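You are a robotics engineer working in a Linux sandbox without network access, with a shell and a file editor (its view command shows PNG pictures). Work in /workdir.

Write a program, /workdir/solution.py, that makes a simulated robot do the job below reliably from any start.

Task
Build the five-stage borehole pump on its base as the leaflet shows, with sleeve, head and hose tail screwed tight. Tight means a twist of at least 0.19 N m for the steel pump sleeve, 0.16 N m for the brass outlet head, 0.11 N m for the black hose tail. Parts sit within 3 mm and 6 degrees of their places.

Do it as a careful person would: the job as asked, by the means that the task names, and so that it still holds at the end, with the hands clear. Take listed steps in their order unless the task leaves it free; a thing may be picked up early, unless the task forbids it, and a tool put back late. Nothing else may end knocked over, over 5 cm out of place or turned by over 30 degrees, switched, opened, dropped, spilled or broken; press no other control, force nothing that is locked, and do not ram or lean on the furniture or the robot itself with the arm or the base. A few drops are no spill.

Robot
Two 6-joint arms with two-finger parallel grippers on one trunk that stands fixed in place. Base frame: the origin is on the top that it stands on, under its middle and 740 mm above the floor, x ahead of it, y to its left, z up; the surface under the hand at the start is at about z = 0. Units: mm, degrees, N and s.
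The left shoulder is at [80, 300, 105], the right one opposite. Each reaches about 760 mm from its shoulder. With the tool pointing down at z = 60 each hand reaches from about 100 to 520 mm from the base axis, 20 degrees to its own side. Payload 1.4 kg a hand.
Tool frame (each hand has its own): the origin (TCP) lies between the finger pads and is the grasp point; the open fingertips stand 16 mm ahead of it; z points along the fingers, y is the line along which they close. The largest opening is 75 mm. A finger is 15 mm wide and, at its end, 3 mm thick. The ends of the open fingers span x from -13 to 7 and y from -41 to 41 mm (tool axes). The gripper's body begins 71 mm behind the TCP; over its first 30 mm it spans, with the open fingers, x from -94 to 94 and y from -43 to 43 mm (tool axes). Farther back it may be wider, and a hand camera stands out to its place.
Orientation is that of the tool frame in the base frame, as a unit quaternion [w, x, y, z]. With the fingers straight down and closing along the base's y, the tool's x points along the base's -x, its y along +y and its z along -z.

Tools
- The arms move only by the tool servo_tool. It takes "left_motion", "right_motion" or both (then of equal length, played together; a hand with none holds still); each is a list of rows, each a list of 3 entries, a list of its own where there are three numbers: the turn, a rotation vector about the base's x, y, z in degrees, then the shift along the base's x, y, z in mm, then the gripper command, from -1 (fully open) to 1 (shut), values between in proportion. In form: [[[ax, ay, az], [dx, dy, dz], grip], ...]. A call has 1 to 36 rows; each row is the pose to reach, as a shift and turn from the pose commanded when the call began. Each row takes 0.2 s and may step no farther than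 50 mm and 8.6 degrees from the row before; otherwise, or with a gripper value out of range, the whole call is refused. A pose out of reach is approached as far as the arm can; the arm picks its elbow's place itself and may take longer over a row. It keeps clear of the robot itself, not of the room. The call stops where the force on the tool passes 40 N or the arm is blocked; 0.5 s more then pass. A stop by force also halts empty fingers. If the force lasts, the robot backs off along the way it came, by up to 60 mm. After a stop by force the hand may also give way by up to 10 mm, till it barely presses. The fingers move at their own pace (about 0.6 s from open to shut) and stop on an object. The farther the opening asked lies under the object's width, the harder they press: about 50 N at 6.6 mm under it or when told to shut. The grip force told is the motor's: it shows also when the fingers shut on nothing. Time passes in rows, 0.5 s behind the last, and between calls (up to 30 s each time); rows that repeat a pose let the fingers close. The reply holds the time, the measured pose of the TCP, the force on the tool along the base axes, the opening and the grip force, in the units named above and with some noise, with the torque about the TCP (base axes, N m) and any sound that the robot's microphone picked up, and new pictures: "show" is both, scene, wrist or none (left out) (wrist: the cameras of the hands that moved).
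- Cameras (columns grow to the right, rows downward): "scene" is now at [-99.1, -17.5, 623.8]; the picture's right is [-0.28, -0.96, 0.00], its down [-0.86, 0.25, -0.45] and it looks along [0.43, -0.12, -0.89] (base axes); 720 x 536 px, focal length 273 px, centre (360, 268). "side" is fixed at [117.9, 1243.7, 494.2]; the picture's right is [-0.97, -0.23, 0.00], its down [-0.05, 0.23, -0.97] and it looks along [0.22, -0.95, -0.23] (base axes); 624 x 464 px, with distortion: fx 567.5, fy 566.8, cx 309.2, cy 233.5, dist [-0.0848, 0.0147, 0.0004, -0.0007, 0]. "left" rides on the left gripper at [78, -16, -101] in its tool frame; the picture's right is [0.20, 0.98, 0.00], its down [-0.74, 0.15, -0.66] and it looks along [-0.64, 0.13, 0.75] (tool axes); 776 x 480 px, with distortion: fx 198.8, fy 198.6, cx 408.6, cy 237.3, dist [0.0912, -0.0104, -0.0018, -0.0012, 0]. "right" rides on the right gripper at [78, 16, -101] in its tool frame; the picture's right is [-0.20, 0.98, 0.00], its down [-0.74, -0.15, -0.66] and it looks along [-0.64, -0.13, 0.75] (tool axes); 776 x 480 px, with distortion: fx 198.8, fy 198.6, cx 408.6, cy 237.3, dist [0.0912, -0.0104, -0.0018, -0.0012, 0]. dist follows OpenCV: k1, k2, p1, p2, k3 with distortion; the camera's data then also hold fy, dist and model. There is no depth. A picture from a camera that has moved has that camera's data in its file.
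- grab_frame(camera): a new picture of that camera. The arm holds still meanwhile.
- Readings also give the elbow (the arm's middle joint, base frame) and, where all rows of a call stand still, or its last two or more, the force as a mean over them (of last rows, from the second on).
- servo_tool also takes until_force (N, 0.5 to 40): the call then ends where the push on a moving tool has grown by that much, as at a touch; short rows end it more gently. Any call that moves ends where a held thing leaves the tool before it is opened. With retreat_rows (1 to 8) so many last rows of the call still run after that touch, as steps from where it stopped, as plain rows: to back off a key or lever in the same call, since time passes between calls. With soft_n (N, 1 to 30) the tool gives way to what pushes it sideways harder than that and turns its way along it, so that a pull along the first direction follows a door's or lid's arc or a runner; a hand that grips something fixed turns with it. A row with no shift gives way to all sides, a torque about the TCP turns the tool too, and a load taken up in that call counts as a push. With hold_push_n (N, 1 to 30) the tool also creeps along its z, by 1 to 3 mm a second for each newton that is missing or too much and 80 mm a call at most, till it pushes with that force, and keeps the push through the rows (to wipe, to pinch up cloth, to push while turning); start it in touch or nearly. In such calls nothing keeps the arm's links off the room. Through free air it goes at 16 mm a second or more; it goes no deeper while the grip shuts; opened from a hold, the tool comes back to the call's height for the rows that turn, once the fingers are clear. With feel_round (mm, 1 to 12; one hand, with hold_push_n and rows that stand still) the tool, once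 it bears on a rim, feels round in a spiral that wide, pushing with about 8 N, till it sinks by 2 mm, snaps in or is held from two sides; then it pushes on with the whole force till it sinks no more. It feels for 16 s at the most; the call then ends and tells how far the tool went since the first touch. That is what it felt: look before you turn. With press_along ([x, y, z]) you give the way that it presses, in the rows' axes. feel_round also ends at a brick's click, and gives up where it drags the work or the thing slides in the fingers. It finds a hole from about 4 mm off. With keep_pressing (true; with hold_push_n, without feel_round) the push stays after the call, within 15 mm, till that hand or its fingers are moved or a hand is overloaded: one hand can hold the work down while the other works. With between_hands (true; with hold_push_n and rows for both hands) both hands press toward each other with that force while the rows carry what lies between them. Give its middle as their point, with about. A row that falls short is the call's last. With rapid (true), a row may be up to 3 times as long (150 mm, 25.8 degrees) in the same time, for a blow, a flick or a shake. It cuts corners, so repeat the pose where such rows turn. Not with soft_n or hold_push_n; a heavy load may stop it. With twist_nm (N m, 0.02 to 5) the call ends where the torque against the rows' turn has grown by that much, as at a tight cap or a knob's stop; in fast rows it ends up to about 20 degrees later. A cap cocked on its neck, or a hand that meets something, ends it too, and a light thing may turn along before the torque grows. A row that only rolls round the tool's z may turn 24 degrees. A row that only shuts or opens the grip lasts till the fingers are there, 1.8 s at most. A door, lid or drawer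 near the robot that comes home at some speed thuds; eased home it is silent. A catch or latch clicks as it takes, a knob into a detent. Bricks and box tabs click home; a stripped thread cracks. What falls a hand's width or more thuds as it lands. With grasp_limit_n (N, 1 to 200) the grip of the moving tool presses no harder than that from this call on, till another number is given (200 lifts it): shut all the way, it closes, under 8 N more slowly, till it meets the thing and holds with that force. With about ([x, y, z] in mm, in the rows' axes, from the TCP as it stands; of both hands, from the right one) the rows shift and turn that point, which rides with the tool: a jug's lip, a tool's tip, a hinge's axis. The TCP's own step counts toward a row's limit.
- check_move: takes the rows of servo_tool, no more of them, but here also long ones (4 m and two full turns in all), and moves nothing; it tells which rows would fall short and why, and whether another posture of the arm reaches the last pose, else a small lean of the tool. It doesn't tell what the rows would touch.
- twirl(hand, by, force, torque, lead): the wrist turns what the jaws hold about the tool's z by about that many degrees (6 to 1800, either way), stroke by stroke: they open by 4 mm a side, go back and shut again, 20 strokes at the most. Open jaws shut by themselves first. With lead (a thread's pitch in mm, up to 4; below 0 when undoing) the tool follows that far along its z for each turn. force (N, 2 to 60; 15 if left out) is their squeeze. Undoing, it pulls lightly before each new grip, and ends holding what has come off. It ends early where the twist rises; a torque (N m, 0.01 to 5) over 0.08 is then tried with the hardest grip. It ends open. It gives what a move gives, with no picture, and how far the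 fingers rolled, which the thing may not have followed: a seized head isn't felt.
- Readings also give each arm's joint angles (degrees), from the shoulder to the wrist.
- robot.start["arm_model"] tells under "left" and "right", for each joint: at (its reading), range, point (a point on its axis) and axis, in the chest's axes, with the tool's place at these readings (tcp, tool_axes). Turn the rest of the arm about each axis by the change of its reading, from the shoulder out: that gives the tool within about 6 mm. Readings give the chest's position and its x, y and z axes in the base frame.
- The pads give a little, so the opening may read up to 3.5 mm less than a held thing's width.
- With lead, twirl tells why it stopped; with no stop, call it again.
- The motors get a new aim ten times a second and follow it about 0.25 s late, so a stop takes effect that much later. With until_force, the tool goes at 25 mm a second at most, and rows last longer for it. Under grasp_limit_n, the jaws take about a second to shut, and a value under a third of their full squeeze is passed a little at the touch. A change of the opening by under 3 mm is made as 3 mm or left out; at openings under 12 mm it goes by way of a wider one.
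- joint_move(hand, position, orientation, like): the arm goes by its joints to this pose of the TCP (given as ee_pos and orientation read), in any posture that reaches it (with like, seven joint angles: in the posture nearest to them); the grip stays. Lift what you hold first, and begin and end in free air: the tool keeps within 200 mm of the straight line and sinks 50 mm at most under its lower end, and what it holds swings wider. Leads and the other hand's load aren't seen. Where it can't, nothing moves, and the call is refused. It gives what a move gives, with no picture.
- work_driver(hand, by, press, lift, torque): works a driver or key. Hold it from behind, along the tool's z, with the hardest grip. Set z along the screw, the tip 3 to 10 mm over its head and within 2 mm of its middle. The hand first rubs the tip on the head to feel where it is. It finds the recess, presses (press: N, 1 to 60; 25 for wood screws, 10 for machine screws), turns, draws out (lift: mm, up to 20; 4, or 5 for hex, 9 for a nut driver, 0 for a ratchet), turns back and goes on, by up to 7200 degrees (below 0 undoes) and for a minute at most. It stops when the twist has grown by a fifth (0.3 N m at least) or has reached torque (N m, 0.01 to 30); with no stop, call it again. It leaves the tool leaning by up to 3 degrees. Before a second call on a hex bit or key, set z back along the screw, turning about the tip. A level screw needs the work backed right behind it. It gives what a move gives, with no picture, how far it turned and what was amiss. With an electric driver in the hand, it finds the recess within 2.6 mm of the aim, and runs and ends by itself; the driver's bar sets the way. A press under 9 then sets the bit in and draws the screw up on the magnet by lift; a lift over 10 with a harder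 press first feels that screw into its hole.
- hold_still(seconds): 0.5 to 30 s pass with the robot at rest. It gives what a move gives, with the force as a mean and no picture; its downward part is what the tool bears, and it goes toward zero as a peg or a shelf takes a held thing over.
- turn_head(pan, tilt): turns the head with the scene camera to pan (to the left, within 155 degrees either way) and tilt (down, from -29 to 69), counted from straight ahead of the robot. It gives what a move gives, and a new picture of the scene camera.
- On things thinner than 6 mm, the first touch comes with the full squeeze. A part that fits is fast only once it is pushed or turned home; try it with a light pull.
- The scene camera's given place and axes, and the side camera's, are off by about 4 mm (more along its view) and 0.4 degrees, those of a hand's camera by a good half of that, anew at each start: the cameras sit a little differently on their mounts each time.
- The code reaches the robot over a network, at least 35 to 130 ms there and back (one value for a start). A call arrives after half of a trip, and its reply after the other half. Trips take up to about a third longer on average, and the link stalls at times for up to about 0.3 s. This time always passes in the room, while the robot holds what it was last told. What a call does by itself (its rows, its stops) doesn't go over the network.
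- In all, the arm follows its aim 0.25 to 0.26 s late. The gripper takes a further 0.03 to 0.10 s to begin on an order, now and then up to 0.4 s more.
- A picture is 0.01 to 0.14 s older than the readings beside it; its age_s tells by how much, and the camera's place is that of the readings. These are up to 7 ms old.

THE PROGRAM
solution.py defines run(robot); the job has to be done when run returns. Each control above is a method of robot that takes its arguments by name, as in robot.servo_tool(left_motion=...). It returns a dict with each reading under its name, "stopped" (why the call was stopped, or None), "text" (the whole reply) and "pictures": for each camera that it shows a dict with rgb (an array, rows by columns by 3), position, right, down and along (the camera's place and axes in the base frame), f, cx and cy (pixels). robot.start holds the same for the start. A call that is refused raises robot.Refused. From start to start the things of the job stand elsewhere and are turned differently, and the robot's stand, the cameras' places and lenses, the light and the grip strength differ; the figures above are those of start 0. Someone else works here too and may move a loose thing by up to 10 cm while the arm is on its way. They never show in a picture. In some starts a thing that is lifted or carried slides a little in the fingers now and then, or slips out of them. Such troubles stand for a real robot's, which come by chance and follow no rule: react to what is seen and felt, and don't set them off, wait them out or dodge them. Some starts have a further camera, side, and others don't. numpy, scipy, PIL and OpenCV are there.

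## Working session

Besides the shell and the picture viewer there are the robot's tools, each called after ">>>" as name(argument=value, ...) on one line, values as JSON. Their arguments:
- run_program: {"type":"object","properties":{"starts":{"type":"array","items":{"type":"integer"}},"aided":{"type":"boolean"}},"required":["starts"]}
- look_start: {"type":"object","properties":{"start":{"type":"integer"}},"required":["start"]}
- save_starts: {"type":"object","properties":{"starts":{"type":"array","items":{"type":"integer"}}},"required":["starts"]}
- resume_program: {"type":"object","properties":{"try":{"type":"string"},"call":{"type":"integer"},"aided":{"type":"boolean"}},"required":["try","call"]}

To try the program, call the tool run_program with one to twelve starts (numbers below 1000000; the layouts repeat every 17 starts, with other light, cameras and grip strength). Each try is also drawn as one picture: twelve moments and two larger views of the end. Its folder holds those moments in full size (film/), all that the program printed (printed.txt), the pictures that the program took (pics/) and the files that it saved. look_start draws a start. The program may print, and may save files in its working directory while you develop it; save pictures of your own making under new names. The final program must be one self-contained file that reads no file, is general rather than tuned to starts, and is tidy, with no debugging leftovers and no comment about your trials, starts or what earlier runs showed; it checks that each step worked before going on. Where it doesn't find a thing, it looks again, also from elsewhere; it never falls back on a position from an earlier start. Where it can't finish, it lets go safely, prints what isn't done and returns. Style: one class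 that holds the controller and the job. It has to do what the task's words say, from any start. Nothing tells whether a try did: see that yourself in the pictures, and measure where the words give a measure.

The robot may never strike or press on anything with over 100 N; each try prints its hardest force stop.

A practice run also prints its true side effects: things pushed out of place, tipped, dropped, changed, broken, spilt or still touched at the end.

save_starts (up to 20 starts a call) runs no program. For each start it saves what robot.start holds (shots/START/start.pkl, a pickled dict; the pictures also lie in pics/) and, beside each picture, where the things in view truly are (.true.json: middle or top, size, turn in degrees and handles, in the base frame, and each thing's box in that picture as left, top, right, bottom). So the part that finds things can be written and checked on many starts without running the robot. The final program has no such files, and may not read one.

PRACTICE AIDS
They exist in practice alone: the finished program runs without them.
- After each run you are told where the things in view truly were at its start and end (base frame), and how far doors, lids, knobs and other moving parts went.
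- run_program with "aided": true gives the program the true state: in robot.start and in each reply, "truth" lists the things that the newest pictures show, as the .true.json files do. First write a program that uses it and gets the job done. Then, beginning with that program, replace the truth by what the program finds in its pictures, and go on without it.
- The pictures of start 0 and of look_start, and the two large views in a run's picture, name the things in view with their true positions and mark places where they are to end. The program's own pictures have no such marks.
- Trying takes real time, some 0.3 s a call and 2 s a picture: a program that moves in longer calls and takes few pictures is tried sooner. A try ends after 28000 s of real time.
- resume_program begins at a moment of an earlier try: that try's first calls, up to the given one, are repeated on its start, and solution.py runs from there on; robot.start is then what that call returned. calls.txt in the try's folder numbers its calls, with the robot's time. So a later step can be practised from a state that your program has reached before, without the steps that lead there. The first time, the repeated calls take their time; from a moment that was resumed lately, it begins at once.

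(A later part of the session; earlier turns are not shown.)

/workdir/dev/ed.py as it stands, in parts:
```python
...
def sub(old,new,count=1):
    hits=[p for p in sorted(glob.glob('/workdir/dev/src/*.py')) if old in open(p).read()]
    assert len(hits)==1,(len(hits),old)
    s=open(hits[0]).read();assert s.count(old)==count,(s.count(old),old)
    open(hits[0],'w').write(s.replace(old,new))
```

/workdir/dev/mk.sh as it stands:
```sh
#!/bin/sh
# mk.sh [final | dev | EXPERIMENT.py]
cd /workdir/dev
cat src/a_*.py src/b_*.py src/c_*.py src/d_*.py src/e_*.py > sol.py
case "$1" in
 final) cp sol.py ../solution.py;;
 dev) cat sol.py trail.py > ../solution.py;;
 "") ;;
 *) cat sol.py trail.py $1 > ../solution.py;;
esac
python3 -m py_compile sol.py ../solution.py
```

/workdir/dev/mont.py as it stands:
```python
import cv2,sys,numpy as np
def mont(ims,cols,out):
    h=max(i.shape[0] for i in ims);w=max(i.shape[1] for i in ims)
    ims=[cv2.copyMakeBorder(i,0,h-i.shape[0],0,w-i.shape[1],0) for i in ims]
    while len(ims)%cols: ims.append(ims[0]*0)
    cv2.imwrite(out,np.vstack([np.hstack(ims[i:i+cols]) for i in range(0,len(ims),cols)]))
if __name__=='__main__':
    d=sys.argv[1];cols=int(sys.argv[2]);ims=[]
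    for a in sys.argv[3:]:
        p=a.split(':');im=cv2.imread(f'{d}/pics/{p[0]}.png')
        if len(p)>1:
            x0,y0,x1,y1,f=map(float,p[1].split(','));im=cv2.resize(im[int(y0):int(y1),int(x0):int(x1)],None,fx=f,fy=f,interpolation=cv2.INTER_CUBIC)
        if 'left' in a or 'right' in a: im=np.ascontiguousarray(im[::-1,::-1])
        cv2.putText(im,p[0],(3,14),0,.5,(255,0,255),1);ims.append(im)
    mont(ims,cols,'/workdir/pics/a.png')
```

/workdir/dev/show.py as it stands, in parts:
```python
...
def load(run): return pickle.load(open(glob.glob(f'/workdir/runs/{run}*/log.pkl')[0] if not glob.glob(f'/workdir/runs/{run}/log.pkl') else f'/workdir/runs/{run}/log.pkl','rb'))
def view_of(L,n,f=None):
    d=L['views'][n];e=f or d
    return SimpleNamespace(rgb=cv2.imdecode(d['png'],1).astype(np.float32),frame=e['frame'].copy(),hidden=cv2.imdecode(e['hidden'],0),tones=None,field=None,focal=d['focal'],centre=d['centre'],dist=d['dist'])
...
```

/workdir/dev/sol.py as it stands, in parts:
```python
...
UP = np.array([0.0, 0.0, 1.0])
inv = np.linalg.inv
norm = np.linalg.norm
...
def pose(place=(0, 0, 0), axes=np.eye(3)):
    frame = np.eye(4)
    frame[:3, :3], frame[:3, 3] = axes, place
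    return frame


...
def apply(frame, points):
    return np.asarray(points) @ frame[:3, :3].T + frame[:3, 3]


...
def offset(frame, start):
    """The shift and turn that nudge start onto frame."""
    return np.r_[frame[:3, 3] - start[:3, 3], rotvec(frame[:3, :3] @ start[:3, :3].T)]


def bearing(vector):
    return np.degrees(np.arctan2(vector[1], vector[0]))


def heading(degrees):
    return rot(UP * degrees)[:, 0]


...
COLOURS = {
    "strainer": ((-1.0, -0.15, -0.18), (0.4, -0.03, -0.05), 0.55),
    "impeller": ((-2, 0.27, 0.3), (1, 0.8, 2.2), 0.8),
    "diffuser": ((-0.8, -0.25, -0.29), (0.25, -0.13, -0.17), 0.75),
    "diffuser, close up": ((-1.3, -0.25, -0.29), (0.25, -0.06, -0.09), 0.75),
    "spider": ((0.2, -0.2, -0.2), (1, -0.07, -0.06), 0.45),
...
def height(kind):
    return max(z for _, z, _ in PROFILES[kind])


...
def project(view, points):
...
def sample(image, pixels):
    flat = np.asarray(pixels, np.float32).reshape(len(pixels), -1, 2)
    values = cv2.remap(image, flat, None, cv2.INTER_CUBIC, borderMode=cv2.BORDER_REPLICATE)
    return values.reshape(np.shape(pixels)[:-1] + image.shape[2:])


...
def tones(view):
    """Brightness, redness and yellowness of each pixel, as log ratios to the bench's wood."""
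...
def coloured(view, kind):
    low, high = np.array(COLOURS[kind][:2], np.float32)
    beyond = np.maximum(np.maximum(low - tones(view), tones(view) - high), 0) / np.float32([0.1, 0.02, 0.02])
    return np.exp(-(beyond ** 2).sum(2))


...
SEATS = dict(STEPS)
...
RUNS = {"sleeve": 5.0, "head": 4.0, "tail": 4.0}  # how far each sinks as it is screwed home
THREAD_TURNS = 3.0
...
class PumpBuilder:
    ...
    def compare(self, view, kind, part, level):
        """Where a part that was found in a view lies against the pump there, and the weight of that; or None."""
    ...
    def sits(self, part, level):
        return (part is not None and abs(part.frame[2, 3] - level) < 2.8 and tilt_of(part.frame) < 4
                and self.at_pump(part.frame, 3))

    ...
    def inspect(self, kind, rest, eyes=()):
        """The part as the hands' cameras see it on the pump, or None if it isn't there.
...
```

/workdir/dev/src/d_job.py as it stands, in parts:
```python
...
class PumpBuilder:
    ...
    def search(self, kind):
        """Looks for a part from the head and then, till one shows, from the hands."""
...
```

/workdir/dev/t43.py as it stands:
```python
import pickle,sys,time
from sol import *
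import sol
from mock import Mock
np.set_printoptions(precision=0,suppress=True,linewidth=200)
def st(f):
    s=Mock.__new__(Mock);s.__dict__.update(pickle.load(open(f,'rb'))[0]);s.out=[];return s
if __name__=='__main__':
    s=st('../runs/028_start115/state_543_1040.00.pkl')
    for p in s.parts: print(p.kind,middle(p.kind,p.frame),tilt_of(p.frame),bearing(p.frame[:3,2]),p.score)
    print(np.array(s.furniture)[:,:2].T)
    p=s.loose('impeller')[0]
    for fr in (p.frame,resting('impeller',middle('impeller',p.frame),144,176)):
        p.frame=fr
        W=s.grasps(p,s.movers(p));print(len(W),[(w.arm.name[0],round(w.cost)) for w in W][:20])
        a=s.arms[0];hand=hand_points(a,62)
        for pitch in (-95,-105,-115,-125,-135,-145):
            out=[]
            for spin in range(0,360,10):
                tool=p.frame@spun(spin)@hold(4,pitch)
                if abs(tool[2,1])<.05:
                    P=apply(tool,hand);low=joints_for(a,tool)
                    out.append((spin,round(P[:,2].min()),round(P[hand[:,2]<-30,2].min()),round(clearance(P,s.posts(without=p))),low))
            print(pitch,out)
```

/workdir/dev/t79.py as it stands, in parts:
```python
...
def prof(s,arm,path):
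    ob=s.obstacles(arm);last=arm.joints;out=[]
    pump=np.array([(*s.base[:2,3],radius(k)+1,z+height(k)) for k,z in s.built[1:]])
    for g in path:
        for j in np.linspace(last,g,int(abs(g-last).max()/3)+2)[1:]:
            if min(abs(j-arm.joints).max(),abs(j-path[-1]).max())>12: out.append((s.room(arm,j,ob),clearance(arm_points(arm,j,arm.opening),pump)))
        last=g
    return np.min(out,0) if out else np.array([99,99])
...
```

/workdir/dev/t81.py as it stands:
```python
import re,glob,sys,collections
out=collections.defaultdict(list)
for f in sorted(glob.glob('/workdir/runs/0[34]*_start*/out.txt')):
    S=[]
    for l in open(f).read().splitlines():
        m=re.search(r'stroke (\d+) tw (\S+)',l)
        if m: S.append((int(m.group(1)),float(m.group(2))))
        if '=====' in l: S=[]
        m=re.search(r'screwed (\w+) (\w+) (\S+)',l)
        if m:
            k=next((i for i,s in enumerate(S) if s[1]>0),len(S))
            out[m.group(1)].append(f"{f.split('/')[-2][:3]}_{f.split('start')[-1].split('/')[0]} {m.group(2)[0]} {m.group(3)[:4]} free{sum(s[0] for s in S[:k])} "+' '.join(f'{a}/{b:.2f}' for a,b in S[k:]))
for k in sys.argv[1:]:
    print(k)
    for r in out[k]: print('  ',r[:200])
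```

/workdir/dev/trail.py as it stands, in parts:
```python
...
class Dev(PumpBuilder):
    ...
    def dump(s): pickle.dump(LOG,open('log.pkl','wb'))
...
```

```bash
cd /workdir/dev; cat > t82.py <<'EOF'
"""collect the head's inspect views, with labels"""
from show import *
import re,os
R=[]
for f in sorted(glob.glob('/workdir/runs/0[34]*_start*/out.txt')):
    run=f.split('/')[-2]
    if not os.path.exists(f'/workdir/runs/{run}/log.pkl'): continue
    try: L=load(run)
    except Exception as e: print(run,'no log');continue
    ev=[]
    for l in open(f).read().splitlines():
        m=re.match(r'\[\d+ \d+s v(\d+)',l)
        if not m: continue
        if 'REVERSED' in l: ev.append((int(m.group(1)),'flush'))
        k=re.search(r'screwed head \w+ (\S+)',l)
        if k: ev.append((int(m.group(1)),'on' if k.group(1)[:3]=='3.0' else 'flush'))
    for fd in L['finds']:
        if list(fd['slack'])==[3,3,4,2,2,0.01] and fd['model'].shown[0][0]=='head':
            lab=next((e[1] for e in ev if e[0]>=fd['view']),'?')
            v=view_of(L,fd['view'],fd);F=fd['res'].frame
            tones(v)
            R.append(dict(run=run,no=fd['view'],lab=lab,view=SimpleNamespace(**{**v.__dict__,'rgb':v.rgb.astype(np.uint8),'tones':v.tones.astype(np.float16)}),frame=F,prior=fd['prior'],score=fd['res'].score))
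pickle.dump(R,open('/tmp/heads.pkl','wb'));print(len(R))
EOF
OMP_NUM_THREADS=1 python3 t82.py
cat > t83.py <<'EOF'
from show import *
R=pickle.load(open('/tmp/heads.pkl','rb'))
rows=[]
for r in R:
    v=r['view'];v.tones=v.tones.astype(np.float32);v.rgb=v.rgb.astype(np.float32);F=r['frame']
    eye=apply(inv(F),v.frame[:3,3]);t=bearing(eye);el=np.degrees(np.arctan2(eye[2]-9,norm(eye[:2])))
    col=coloured(v,'head');prof=[]
    for z in (14,9.4,8,7,6,5,4,3):
        P=apply(F,[30*heading(t+a)+UP*z for a in range(-40,41,5)]);px=project(v,P)
        prof.append(np.median(sample(v.tones[...,2],px)))
    rows.append((r['lab'],r['run'],r['no'],r['score'],F[2,3]-r['prior'][2,3],el,norm(eye),np.array(prof)))
for x in sorted(rows,key=lambda x:(x[0],x[7][4]/max(x[7][0],.01))): print(x[0],x[1][:3],x[1][-3:],x[2],f's{x[3]:.2f} z{x[4]:.1f} el{x[5]:.0f} d{x[6]:.0f}',x[7].round(2))
EOF
OMP_NUM_THREADS=1 python3 t83.py > /tmp/t83.txt; grep -c . /tmp/t83.txt; grep ^flush /tmp/t83.txt | sed -n '1~8p'; echo; grep ^flush /tmp/t83.txt | tail -14; echo; grep ^on /tmp/t83.txt | head -22; echo; grep ^on /tmp/t83.txt | sed -n '25~10p'; grep '^?' /tmp/t83.txt | head -5
```

```text
233
233
flush 040 403 183 s0.69 z-2.8 el13 d209 [ 0.39  0.15 -0.15 -0.2  -0.2  -0.2  -0.2  -0.2 ]
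flush 034 373 191 s0.60 z-5.8 el11 d267 [ 0.47  0.17 -0.1  -0.12 -0.13 -0.13 -0.11 -0.12]
flush 034 372 186 s0.69 z-5.6 el17 d250 [ 0.47  0.16 -0.02 -0.07 -0.11 -0.12 -0.11 -0.11]
flush 030 348 195 s0.60 z-5.6 el11 d266 [ 0.48  0.16 -0.09 -0.12 -0.11 -0.11 -0.11 -0.12]
flush 037 214 208 s0.64 z-3.7 el14 d208 [ 0.48  0.18 -0.06 -0.11 -0.11 -0.11 -0.1  -0.11]
flush 040 401 214 s0.63 z-4.3 el14 d219 [ 0.52  0.2  -0.02 -0.1  -0.11 -0.1  -0.11 -0.1 ]
flush 030 355 192 s0.64 z-3.6 el13 d210 [ 0.49  0.25 -0.03 -0.09 -0.1  -0.1  -0.1  -0.1 ]
flush 036 379 217 s0.70 z-4.4 el18 d255 [ 0.5   0.17 -0.01 -0.07 -0.09 -0.09 -0.09 -0.09]
flush 030 346 186 s0.69 z-4.1 el19 d254 [ 0.53  0.23 -0.   -0.08 -0.09 -0.09 -0.09 -0.09]
flush 040 399 173 s0.69 z-3.1 el15 d206 [ 0.51  0.32 -0.   -0.08 -0.08 -0.08 -0.08 -0.07]
flush 030 356 191 s0.72 z-3.3 el14 d217 [ 0.52  0.35  0.03 -0.07 -0.07 -0.07 -0.08 -0.07]
flush 030 348 197 s0.73 z-5.0 el15 d302 [ 0.53  0.19 -0.01 -0.06 -0.06 -0.07 -0.08 -0.08]
flush 034 367 198 s0.74 z-4.2 el16 d300 [ 0.54  0.25  0.04 -0.03 -0.05 -0.06 -0.05 -0.05]

flush 034 365 190 s0.77 z-4.9 el16 d303 [ 0.53  0.25  0.01 -0.05 -0.07 -0.07 -0.07 -0.07]
flush 037 214 205 s0.65 z-2.5 el14 d212 [ 0.53  0.2  -0.04 -0.07 -0.06 -0.06 -0.07 -0.06]
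flush 037 212 318 s0.71 z-5.3 el16 d302 [ 0.52  0.17  0.02 -0.03 -0.06 -0.08 -0.07 -0.07]
flush 030 348 197 s0.73 z-5.0 el15 d302 [ 0.53  0.19 -0.01 -0.06 -0.06 -0.07 -0.08 -0.08]
flush 040 399 198 s0.77 z-3.9 el16 d297 [ 0.53  0.26  0.03 -0.04 -0.06 -0.07 -0.06 -0.06]
flush 037 212 341 s0.73 z-5.2 el16 d302 [ 0.51  0.19  0.03 -0.04 -0.06 -0.07 -0.07 -0.06]
flush 030 352 167 s0.70 z-4.4 el16 d308 [ 0.51  0.2   0.05 -0.03 -0.06 -0.07 -0.08 -0.08]
flush 036 379 216 s0.68 z-6.7 el10 d260 [ 0.53  0.38  0.07 -0.07 -0.06 -0.06 -0.06 -0.06]
flush 036 384 184 s0.74 z-4.1 el16 d304 [ 0.52  0.21  0.04 -0.03 -0.06 -0.06 -0.07 -0.06]
flush 040 400 185 s0.75 z-5.1 el17 d308 [ 0.52  0.22  0.06 -0.03 -0.05 -0.06 -0.07 -0.08]
flush 040 401 198 s0.77 z-4.2 el16 d293 [ 0.55  0.19 -0.01 -0.05 -0.06 -0.06 -0.05 -0.05]
flush 034 367 198 s0.74 z-4.2 el16 d300 [ 0.54  0.25  0.04 -0.03 -0.05 -0.06 -0.05 -0.05]
flush 036 379 218 s0.73 z-5.4 el17 d301 [ 0.54  0.25  0.07 -0.02 -0.05 -0.06 -0.06 -0.06]
flush 034 367 195 s0.67 z-2.4 el15 d212 [ 0.54  0.28 -0.02 -0.05 -0.05 -0.04 -0.05 -0.04]

on 037 207 223 s0.37 z-2.2 el14 d298 [-0.12 -0.13 -0.13 -0.13 -0.12 -0.11 -0.1  -0.09]
on 037 207 222 s0.32 z-5.3 el22 d254 [-0.14 -0.14 -0.11 -0.1  -0.1  -0.11 -0.11 -0.11]
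on 037 213 232 s0.39 z-5.4 el22 d250 [-0.15 -0.13 -0.1  -0.1  -0.09 -0.09 -0.09 -0.09]
on 037 213 233 s0.35 z-5.9 el18 d305 [-0.12 -0.1  -0.09 -0.09 -0.08 -0.07 -0.07 -0.07]
on 034 357 179 s0.41 z-2.1 el23 d249 [ 0.48  0.05 -0.07 -0.09 -0.11 -0.11 -0.11 -0.11]
on 040 399 237 s0.67 z-1.6 el11 d268 [ 0.48  0.61  0.69  0.64  0.27  0.24 -0.09 -0.13]
on 034 363 198 s0.59 z-1.2 el12 d263 [ 0.47  0.52  0.58  0.44  0.27  0.08 -0.08 -0.12]
on 034 358 181 s0.65 z0.3 el11 d267 [ 0.47  0.56  0.55  0.55  0.27  0.29 -0.08 -0.12]
on 030 354 182 s0.63 z0.4 el11 d266 [ 0.48  0.58  0.57  0.54  0.28  0.17 -0.09 -0.14]
on 030 355 244 s0.64 z-1.5 el11 d264 [ 0.44  0.55  0.56  0.64  0.27  0.32 -0.1  -0.13]
on 040 409 199 s0.66 z0.5 el11 d266 [ 0.47  0.58  0.59  0.59  0.28  0.21 -0.1  -0.12]
on 040 400 238 s0.65 z-1.7 el11 d266 [ 0.5   0.56  0.64  0.67  0.3   0.26 -0.09 -0.12]
on 033 346 37 s0.66 z-2.6 el11 d264 [ 0.46  0.57  0.54  0.65  0.28  0.24 -0.12 -0.12]
on 034 362 244 s0.56 z-1.6 el10 d263 [ 0.5   0.5   0.65  0.52  0.3   0.13 -0.04 -0.09]
on 034 357 210 s0.62 z-1.3 el11 d266 [ 0.48  0.49  0.57  0.45  0.29  0.08 -0.07 -0.12]
on 030 347 173 s0.67 z-1.5 el11 d268 [ 0.47  0.59  0.62  0.66  0.29  0.29 -0.1  -0.12]
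on 034 360 198 s0.56 z-0.3 el11 d265 [ 0.47  0.51  0.6   0.43  0.29  0.08 -0.08 -0.12]
on 036 382 204 s0.62 z-0.8 el12 d267 [ 0.46  0.51  0.58  0.46  0.29  0.09 -0.08 -0.12]
on 034 359 200 s0.65 z-0.7 el11 d270 [ 0.47  0.51  0.6   0.46  0.3   0.2  -0.09 -0.12]
on 040 403 241 s0.64 z-2.0 el11 d266 [ 0.49  0.51  0.61  0.55  0.31  0.2  -0.1  -0.12]
on 030 343 231 s0.65 z-1.1 el11 d264 [ 0.47  0.53  0.59  0.52  0.3   0.16 -0.06 -0.12]
on 030 356 223 s0.65 z-0.5 el11 d267 [ 0.47  0.62  0.62  0.61  0.3   0.29 -0.11 -0.12]

on 040 403 240 s0.71 z1.8 el14 d209 [ 0.4   0.35  0.55  0.39  0.26  0.21 -0.07 -0.17]
on 034 368 190 s0.66 z-0.4 el11 d266 [ 0.48  0.57  0.64  0.63  0.33  0.17 -0.08 -0.12]
on 037 213 248 s0.67 z-1.4 el11 d267 [ 0.47  0.64  0.61  0.6   0.34  0.25 -0.1  -0.12]
on 040 406 234 s0.64 z-2.0 el11 d266 [ 0.48  0.51  0.69  0.46  0.36  0.14 -0.09 -0.12]
on 036 387 186 s0.65 z-2.8 el9 d265 [ 0.52  0.5   0.74  0.63  0.39  0.27 -0.03 -0.08]
on 040 404 176 s0.64 z1.0 el14 d213 [ 0.5   0.44  0.61  0.47  0.4   0.27  0.05 -0.06]
on 030 355 243 s0.66 z0.9 el14 d211 [ 0.47  0.5   0.54  0.52  0.4   0.12 -0.04 -0.08]
on 034 372 230 s0.71 z1.0 el14 d208 [ 0.48  0.44  0.58  0.46  0.42  0.21 -0.02 -0.1 ]
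on 040 404 177 s0.63 z-2.0 el10 d265 [ 0.5   0.43  0.9   0.61  0.46  0.3   0.01 -0.07]
on 037 205 230 s0.72 z1.3 el13 d210 [ 0.52  0.43  0.87  0.64  0.54  0.34  0.06 -0.06]
? 036 381 241 s0.37 z-0.3 el16 d303 [-0.12 -0.12 -0.12 -0.12 -0.12 -0.11 -0.11 -0.08]
? 036 381 240 s0.36 z-14.2 el22 d262 [-0.1  -0.09 -0.08 -0.09 -0.1  -0.09 -0.09 -0.08]
? 036 381 188 s0.37 z-14.5 el23 d263 [-0.1  -0.09 -0.09 -0.09 -0.09 -0.09 -0.09 -0.09]
? 036 381 166 s0.38 z-14.3 el23 d264 [-0.09 -0.09 -0.09 -0.09 -0.09 -0.09 -0.09 -0.09]
? 036 381 214 s0.37 z-14.5 el23 d262 [-0.09 -0.08 -0.08 -0.08 -0.08 -0.08 -0.08 -0.08]
```

```bash
cd /workdir/dev; cp -r src old/src_8; cat ed.py; python3 - <<'EOF'
from ed import sub
sub('''def direction_code(double):''','''def thread_showing(view, frame):
    """How many millimetres of the head's brass thread show below its band, on the side that faces the view."""
    toward = bearing(apply(inv(frame), view.frame[:3, 3]))
    rings = [[30 * heading(toward + turn) + UP * z for turn in range(-40, 41, 5)] for z in np.arange(0, 9, 0.25)]
    yellowness = np.median(sample(tones(view)[..., 2], project(view, apply(frame, rings))), 1)
    return 0.25 * np.sum(yellowness > COLOURS["head"][0][2])


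def direction_code(double):''')
EOF
sh mk.sh; cat > t84.py <<'EOF'
from show import *
R=pickle.load(open('/tmp/heads.pkl','rb'))
import collections
H=collections.defaultdict(list)
for r in R:
    v=r['view'];v.tones=v.tones.astype(np.float32)
    if r['score']>.5: H[r['lab']].append(thread_showing(v,r['frame']))
for k,x in H.items(): print(k,len(x),sorted(collections.Counter(x).items()))
EOF
OMP_NUM_THREADS=1 python3 t84.py
```

```text
import glob
def sub(old,new,count=1):
    hits=[p for p in sorted(glob.glob('/workdir/dev/src/*.py')) if old in open(p).read()]
    assert len(hits)==1,(len(hits),old)
    s=open(hits[0]).read();assert s.count(old)==count,(s.count(old),old)
    open(hits[0],'w').write(s.replace(old,new))
on 116 [(np.float64(3.25), 4), (np.float64(3.5), 14), (np.float64(3.75), 22), (np.float64(4.0), 39), (np.float64(4.25), 20), (np.float64(4.5), 13), (np.float64(4.75), 4)]
flush 99 [(np.float64(0.0), 91), (np.float64(0.25), 5), (np.float64(0.5), 3)]
```

```bash
cd /workdir; python3 dev/t81.py sleeve | awk '{ $1=""; print }' | sed -E 's/ [0-9]+\/[0-9.]+ [0-9]+\/[0-9.]+$//' | sort | uniq -c | sort -rn; grep -h "PICK FAILED" runs/0[34]*/out.txt | grep -c stuck; grep -l "stuck" runs/0[34]*/out.txt
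```

```text
     37  r 3.01 free1000
     31  r 3.02 free1000
      6  l 3.01 free1000
      3  r 2.99 free1000
      2  r 3.03 free1000
      1  r 3.02 free900 100/0.08
      1  r 3.02 free700 100/0.09 100/0.00 100/0.00
      1  l 2.99 free1000
      1 
1
runs/038_start206/out.txt
```

```bash
cd /workdir/dev; python3 - <<'EOF'
from ed import sub
sub('''        """Like compare, for a part that was let go. A match that is too low has slid onto the part below."""
        seen = self.compare(view, kind, part, rest + min(height(kind), 30))
        return seen if seen and seen[0][2, 3] > rest - RUNS.get(kind, 0) - 4.5 else None
''','''        """Like compare, for a part that was let go. A match that is too low has slid onto the part below."""
        seen = self.compare(view, kind, part, rest + min(height(kind), 30))
        if seen is None or seen[0][2, 3] < rest - RUNS.get(kind, 0) - 4.5:
            return None
        if kind == "head":
            seen[0][2, 3] = SEATS[kind] + thread_showing(view, part.frame)
        return seen
''')
sub('''        Returns the arm and the turns made, which are None if the part never came tight.
''','''        Returns the arm and the turns made, which are None if the part just spun, or rubbed without coming to a stop.
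''')
sub('''        turns, firm, twist = 0.0, 0, 0.0
        while firm < 2 and turns < THREAD_TURNS + 2:
''','''        turns, rubbed, firm, twist = 0.0, 0.0, 0, 0.0
        while firm < 2 and turns < THREAD_TURNS + 2 and rubbed < 180:
''')
sub('''            turns += turned / 360
''','''            turns, rubbed = turns + turned / 360, rubbed + turned * (twist > 0.14)
''')
sub('''        return arm, turns if firm >= 2 else None''','''        return arm, turns if firm >= 2 and rubbed < 180 else None''')
EOF
sh mk.sh dev; cat > t85.py <<'EOF'
"""replay head inspect calls"""
from show import *
import sol,time,re
from t43 import st
for run in sys.argv[1:]:
    L=load(run);s=st(sorted(glob.glob(f'../runs/{run}/state_*'),key=lambda f:int(f.split('_')[-2]))[1])
    I=[f for f in L['finds'] if list(f['slack'])==[3,3,4,2,2,0.01] and f['model'].shown[0][0]=='head'];G=[]
    for f in I:
        if G and G[-1][-1]['view']==f['view']-1 and L['views'][f['view']]['call']==L['views'][f['view']-1]['call']+1: G[-1].append(f)
        else: G.append([f])
    out=[]
    for g in G:
        kind='head';rest=g[0]['prior'][2,3];s.built=L['views'][g[0]['view']]['built'];V=[view_of(L,f['view']) for f in g]
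        s.look=lambda e:V[e]
        r=PumpBuilder.inspect(s,kind,rest,list(range(len(V))))
        o=r and offset(r.frame,s.base@pose(UP*rest))
        out.append(f"v{g[0]['view']} {'ok' if s.sits(r,rest) else 'NO'} {o[:3].round(1) if r else None}")
    print(run,' | '.join(out),flush=True)
EOF
OMP_NUM_THREADS=1 python3 t85.py $(cd ../runs; ls -d 040_* 034_start372 034_start359 037_start214 037_start211 037_start212 034_start357)
```

```text
034_start357 v179 NO [6. 6. 0.] | v209 ok [ 0.  0. -1.]
034_start359 v199 ok [-0. -0.  0.]
034_start372 v184 NO [-1. -0. -5.] | v186 NO [-0. -1. -3.] | v188 NO [ 0. -0. -4.] | v190 NO [ 0. -0. -3.] | v192 NO [ 0. -0. -4.] | v230 ok [-0.  0. -1.]
037_start211 v301 ok [ 0. -0. -1.]
037_start212 v315 NO [-1. -0. -4.] | v317 NO [-1. -0. -4.] | v338 NO [-0. -0. -4.] | v340 NO [-0. -0. -4.] | v392 ok [-0. -0. -0.]
037_start214 v205 NO [ 0.  0. -5.] | v208 NO [-0.  0. -4.] | v253 ok [-2.  1. -0.]
040_start398 v178 ok [-0. -0. -0.]
040_start399 v173 NO [-1. -0. -5.] | v175 NO [-1. -0. -5.] | v178 NO [-0.  0. -4.] | v195 NO [ 0. -0. -4.] | v197 NO [ 0. -0. -5.] | v236 ok [-0.  0.  0.]
040_start400 v182 NO [ 0. -0. -4.] | v184 NO [-0. -0. -5.] | v237 ok [-0. -0.  0.]
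040_start401 v195 NO [-0.  0. -4.] | v197 NO [-0.  1. -4.] | v200 NO [ 0.  0. -4.] | v214 NO [-0.  0. -4.]
040_start402 v169 ok [ 0.  0. -0.]
040_start403 v183 NO [ 0.  0. -5.] | v185 NO [-0.  0. -5.] | v240 ok [-0. -0. -0.]
040_start404 v176 ok [-0.  0.  0.]
040_start405 v183 ok [-0. -0. -0.]
040_start406 v188 NO [-0. -1. -5.] | v190 NO [-1. -0. -4.] | v233 ok [-0.  0. -0.]
040_start407 v183 NO [-1.  0. -5.] | v185 NO [-0.  0. -4.] | v213 ok [-0. -0. -0.]
040_start408 v184 ok [ 0.  1. -0.]
040_start409 v198 ok [-0. -0. -0.]
```

```bash
cd /workdir/dev; python3 - <<'EOF'
from ed import sub
sub('''        if kind == "head":
            seen[0][2, 3] = SEATS[kind] + thread_showing(view, part.frame)
        return seen
''','''        frame, weight = seen
        if kind == "head":  # the thread that shows is the best gauge of its height
            frame[2, 3] = SEATS[kind] + thread_showing(view, part.frame)
            weight[2, 2] += 10
        return frame, weight
''')
EOF
sh mk.sh dev; sed -i 's/o\[:3\].round(1) if r else None/" ".join(f"{x:.1f}" for x in o[:3]) if r else None/' t85.py; OMP_NUM_THREADS=1 python3 t85.py $(cd ../runs; ls -d 040_start39[89] 040_start40[0137] 034_start372 034_start359 037_start214 037_start211 037_start212 034_start357); cat x23.py
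```

```text
034_start357 v179 NO 6.4 5.7 0.1 | v209 ok 0.2 0.4 -0.4
034_start359 v199 ok -0.0 -0.1 0.2
034_start372 v184 NO -0.7 -0.2 -4.1 | v186 NO -0.0 -1.1 -4.0 | v188 NO 0.3 -0.7 -4.0 | v190 NO 0.6 -0.9 -3.9 | v192 NO 0.5 -0.6 -4.0 | v230 ok -0.4 0.1 -0.5
037_start211 v301 ok 0.4 -0.4 -0.5
037_start212 v315 NO -0.8 -0.1 -4.1 | v317 NO -1.0 -0.1 -4.1 | v338 NO -0.3 -0.3 -4.1 | v340 NO -0.3 -0.3 -4.0 | v392 ok -0.5 -0.2 -0.4
037_start214 v205 NO 0.4 0.4 -4.1 | v208 NO -0.2 0.3 -4.0 | v253 ok -1.7 0.9 -0.1
040_start398 v178 ok -0.3 -0.5 -0.1
040_start399 v173 NO -0.8 -0.1 -4.2 | v175 NO -0.6 0.0 -4.1 | v178 NO -0.7 0.3 -4.1 | v195 NO 0.4 -0.0 -3.9 | v197 NO 0.1 -0.1 -4.1 | v236 ok -0.5 0.2 0.3
040_start400 v182 NO 0.1 -0.5 -4.1 | v184 NO -0.5 -0.4 -4.1 | v237 ok -0.3 -0.3 0.1
040_start401 v195 NO -0.2 0.2 -4.1 | v197 NO -0.2 0.6 -4.0 | v200 NO 0.1 0.3 -4.0 | v214 NO -0.1 0.5 -4.0
040_start403 v183 NO 0.2 0.2 -4.1 | v185 NO -0.2 0.1 -4.1 | v240 ok -0.2 -0.1 -0.2
040_start407 v183 NO -0.7 -0.0 -4.1 | v185 NO -0.2 0.1 -4.1 | v213 ok -0.2 -0.1 -0.2

def route(self, arm, goal):
    """The shortest of a few ways to the goal that keeps clear of everything."""
    obstacles, start = self.obstacles(arm), arm.joints
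    enough = min(22, self.room(arm, start, obstacles) - 1, self.room(arm, goal, obstacles) - 1)
    ways = [[start, start + out, goal + back, goal] for out in DETOURS for back in DETOURS]
    ways = [np.clip(way, arm.limits[:, 0] + 1, arm.limits[:, 1] - 1) for way in ways]
    widest, path = -np.inf, []
    for way in sorted(ways, key=lambda way: norm(np.diff(way, axis=0), axis=1).sum()):
        legs = [(first, last) for first, last in zip(way, way[1:]) if abs(last - first).max() > 0]
        least = np.inf
        for first, last in legs:
            for joints in np.linspace(first, last, int(abs(last - first).max() / 3) + 2)[1:]:
                least = min(least, self.room(arm, joints, obstacles))
                if least <= widest:
                    break
        if least > widest:
            widest, path = least, [last for _, last in legs]
        if least >= enough:
            break
    return path or [goal]


def experiment(d):
    no=int(os.getcwd().split('start')[-1].split('_')[0]);goal={206:13,209:10}[no]
    class Done(Exception): pass
    adv=Dev.advance;new=PumpBuilder.route
    def advance(s):
        if len(s.built)-2>=goal: raise Done
        try: adv(s)
        finally: Dev.route=new
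    if no==206: Dev.route=route
    Dev.advance=advance
    try: d.build()
    except Done: d.park();d.look();d.say('done',d.robot.truth and [(t['name'],t['centre']) for t in d.robot.truth])
```

>>> resume_program(try="040_start401", call=608)

```text
start 401: the program ran to its end; ended at 3092 s after 732 calls; force stops 0; side effects: none; picture: runs/041_start401/film.png
truly, at the start (base frame, mm): strainer ring middle [432.0, 223.0, 15.0], turned 180.0 degrees; orange stage impeller middle [194.0, -96.0, 9.0], turned -2.0 degrees; grey diffuser middle [375.0, -97.0, 10.0], turned 55.0 degrees; orange stage impeller middle [345.0, 168.0, 9.0], turned 151.0 degrees; grey diffuser middle [502.0, -70.0, 10.0], turned -82.0 degrees; orange stage impeller middle [291.0, 71.0, 9.0], turned -180.0 degrees; grey diffuser middle [468.0, 46.0, 10.0], turned 12.0 degrees; orange stage impeller middle [186.0, 212.0, 9.0], turned -156.0 degrees; grey diffuser middle [475.0, 130.0, 10.0], turned -27.0 degrees; orange stage impeller middle [269.0, 282.0, 9.0], turned -29.0 degrees; grey diffuser middle [308.0, -234.0, 10.0], turned 123.0 degrees; white bearing spider middle [408.0, 489.0, 6.0], turned -94.0 degrees; red check valve middle [626.0, -147.0, 13.0], turned -6.0 degrees; steel pump sleeve middle [582.0, 451.0, 30.0], turned -86.0 degrees; brass outlet head middle [556.0, -321.0, 19.0], turned -81.0 degrees; black hose tail middle [438.0, -273.0, 23.0], turned 122.0 degrees
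truly, at the end (base frame, mm): strainer ring middle [370.0, 79.0, 47.0], turned 160.0 degrees; grey diffuser middle [369.0, 80.0, 157.0], turned 60.0 degrees; orange stage impeller middle [370.0, 80.0, 138.0], turned -152.0 degrees; grey diffuser middle [370.0, 80.0, 81.0], turned -84.0 degrees; orange stage impeller middle [370.0, 80.0, 157.0], turned 150.0 degrees; grey diffuser middle [369.0, 80.0, 119.0], turned 5.0 degrees; orange stage impeller middle [370.0, 80.0, 119.0], turned -155.0 degrees; grey diffuser middle [370.0, 80.0, 100.0], turned -12.0 degrees; orange stage impeller middle [370.0, 80.0, 81.0], turned -90.0 degrees; white bearing spider middle [370.0, 80.0, 173.0], turned -172.0 degrees; steel pump sleeve middle [370.0, 80.0, 126.0], turned -113.0 degrees; brass outlet head middle [370.0, 80.0, 201.0], turned -166.0 degrees; black hose tail middle [370.0, 80.0, 232.0], turned 173.0 degrees
```

```bash
cd /workdir; cut -c1-170 runs/041_start401/out.txt | grep -v "tw 0.00\|undo hold"; cat runs/041_start401/printed.txt | tail -3
```

```text
resumed /workdir/runs/040_start401/state_608_1541.50.pkl 1543.1
[608 1543s v-1 f-1] ===== 14 tighten  
[638 1603s v0 f0]    stroke 100 tw 0.10 [ -0.2  -0.8 183.9]
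[698 1720s v0 f0]    stroke 100 tw 0.14 [  0.2  -0.6 180.9]
[723 1760s v0 f0]    stroke 100 tw 0.17 [  0.1  -3.4 179.8]
[747 1796s v0 f0]    stroke 100 tw 0.35 [  0.7  -2.5 180.9]
[750 1801s v0 f0]   screwed head left None
[751 1801s v1 f3]   inspect [ 0.2  0.1 -4.  -1.2 -0. ] 3.0 
[752 1807s v1 f3]  pick l h44 c44 head [372.  81. 199.] t1 b91 s3.00
[765 1841s v3 f5]  SET DOWN head [400. 430.  19.] t0 b0 s2.00
[765 1841s v3 f5] TROUBLE its thread doesn't take
[768 1848s v3 f5] ===== 13 head  REVERSED
[829 2036s v4 f6]   unscrewed l [-5.9  2.6 92.1] tilt [ 2.3 -0.8] F [ 2.1  0.3 -2. ] o 59.5
[847 2104s v14 f26]   draw_off True l [ -1.8   0.4 193. ] tilt [ 0.4 -0. ] F [-1.7  0.9 -4.7] o 59.5
[854 2143s v15 f27]  SET DOWN sleeve [ 340. -110.   30.] t90 b4 s2.00
[854 2143s v15 f27] ===== 11 spider DOUBT 
[861 2164s v17 f31]   INSPECT [-0.3 -0.   0.2 -0.1  0.5] 3.0 
[861 2164s v17 f31] ===== 12 sleeve  
[864 2179s v18 f31]  pick r h80 c37 sleeve [ 343. -109.   30.] t90 b0 s1.42
[884 2247s v26 f43]   enter True calls 4 rim 177.3 r [ -1.    0.2 162.1] tilt [0.4 0. ] F [-0.   1.1 -1.5] o 59.5
[892 2258s v28 f56]   inspect [0.1 0.1 0.6 1.  0.6] 3.0 
[892 2258s v28 f56] ===== 13 tighten  
[992 2470s v29 f57]    stroke 72 tw 0.94 [-1.2  0.6 59.6]
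[998 2480s v29 f57]    stroke 6 tw 0.90 [ 3.2  0.2 59.6]
[1001 2485s v29 f57]   screwed sleeve left 2.994444444444444
[1001 2485s v29 f57] ===== 13 head  
[1003 2490s v30 f57]  pick l h44 c19 head [399. 426.  19.] t0 b0 s1.57
[1020 2521s v35 f64]    sight l [  0.4  -0.9 199.2] tilt [0.2 0.1] F [ 1.4  0.5 -2.4] o 59.1 
[1023 2524s v37 f68]    sight l [ -0.5   0.4 191.3] tilt [ 0.5 -0.1] F [ 2.1 -0.1 -3.2] o 59.1 
[1026 2527s v39 f72]    sight l [  3.5  -2.  187.6] tilt [-2.7  0.4] F [ 1.7 -0.4 -1. ] o 59.1 
[1029 2530s v41 f76]    sight l [ -2.7   0.4 189.4] tilt [ 3.  -0.1] F [-1.2  0.4 -4.4] o 59.1 
[1032 2533s v43 f80]    sight l [  0.5  -0.3 194.4] tilt [-0.2  0.3] F [ 2.3 -0.2 -1.7] o 59.1 
[1035 2536s v45 f84]    sight l [ -0.3   0.1 184.5] tilt [0.7 0.1] F [ 0.9 -0.2 -1.7] o 59.1 
[1035 2536s v45 f84]   enter True calls 15 rim 187.5 l [ -0.3   0.1 184.5] tilt [0.7 0.1] F [ 0.9 -0.2 -1.7] o 59.1
[1039 2541s v47 f90]   inspect [-0.3  0.1  0.3  0.3  0.3] 3.0 
[1039 2541s v47 f90] ===== 14 tighten  
[1143 2742s v48 f91]    stroke 84 tw 0.48 [  0.1  -0.9 179.6]
[1149 2753s v48 f91]    stroke 6 tw 0.46 [  2.6   0.9 178.5]
[1152 2758s v48 f91]   screwed head left 3.0277777777777772
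[1152 2758s v48 f91] ===== 14 valve  
[1154 2762s v49 f91]  pick r h40 c41 valve [ 626. -146.   13.] t0 b0 s1.52
[1181 2804s v59 f107]   enter True calls 7 rim 218.0 r [ -0.5   0.1 207.1] tilt [-0.2 -0.2] F [1.4 0.6 1.4] o 10.8
[1186 2810s v61 f111]   inspect [-0.  -0.7 -0.1  0.4 -0.2] 3.0 
[1186 2810s v61 f111] ===== 15 tail  
[1189 2818s v62 f111]  pick r h44 c23 tail [ 438. -273.   23.] t0 b0 s1.53
[1203 2844s v67 f118]    sight r [ -0.1   2.5 240.6] tilt [-0.2  0.2] F [2.  0.7 1.4] o 23.4 
[1207 2848s v69 f122]    sight r [ -1.5  -1.  222.5] tilt [-0.1 -0.1] F [2.  0.4 0.9] o 23.4 
[1210 2851s v71 f126]    sight r [ -0.1  -1.1 227.2] tilt [-0.5 -0.1] F [-1.6 -0.8 -3.1] o 23.4 
[1213 2855s v73 f130]    sight r [  0.4  -0.5 216.8] tilt [-1.4 -0.3] F [1.5 0.7 2.2] o 23.4 
[1216 2859s v75 f134]    sight r [ -0.5  -1.3 226. ] tilt [-0.3  0. ] F [-1.8  0.3 -2.7] o 23.4 
[1219 2862s v77 f138]    sight r [ -0.3  -1.1 225. ] tilt [-0.4  0. ] F [ 0.7 -0.6  2.2] o 23.4 
[1222 2866s v79 f142]    sight r [  0.2   0.  215.4] tilt [-1.2 -0.3] F [2.1 0.8 0.2] o 23.4 
[1225 2870s v81 f146]    sight r [ -1.4  -0.4 222. ] tilt [-0.  0.] F [-2.5  0.4 -1.3] o 23.4 
[1228 2874s v83 f150]    sight r [  0.5   0.5 212.2] tilt [-0.3 -0.2] F [ 4.  -0.3  4.5] o 23.4 
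[1228 2874s v83 f150]   enter True calls 24 rim 218.0 r [  0.5   0.5 212.2] tilt [-0.3 -0.2] F [ 4.  -0.3  4.5] o 23.4
[1232 2879s v85 f154]   inspect [-0.2  0.2  1.1  0.2  0.3] 3.0 
[1232 2879s v85 f154] ===== 16 tighten  
[1328 3070s v86 f155]    stroke 72 tw 0.56 [  0.8  -0.8 207.5]
[1334 3080s v86 f155]    stroke 6 tw 1.26 [  1.6   1.4 205.6]
[1337 3085s v86 f155]   screwed tail left 2.994444444444444
The pump is built.
sim 3092 real 2576 cpu 237
```

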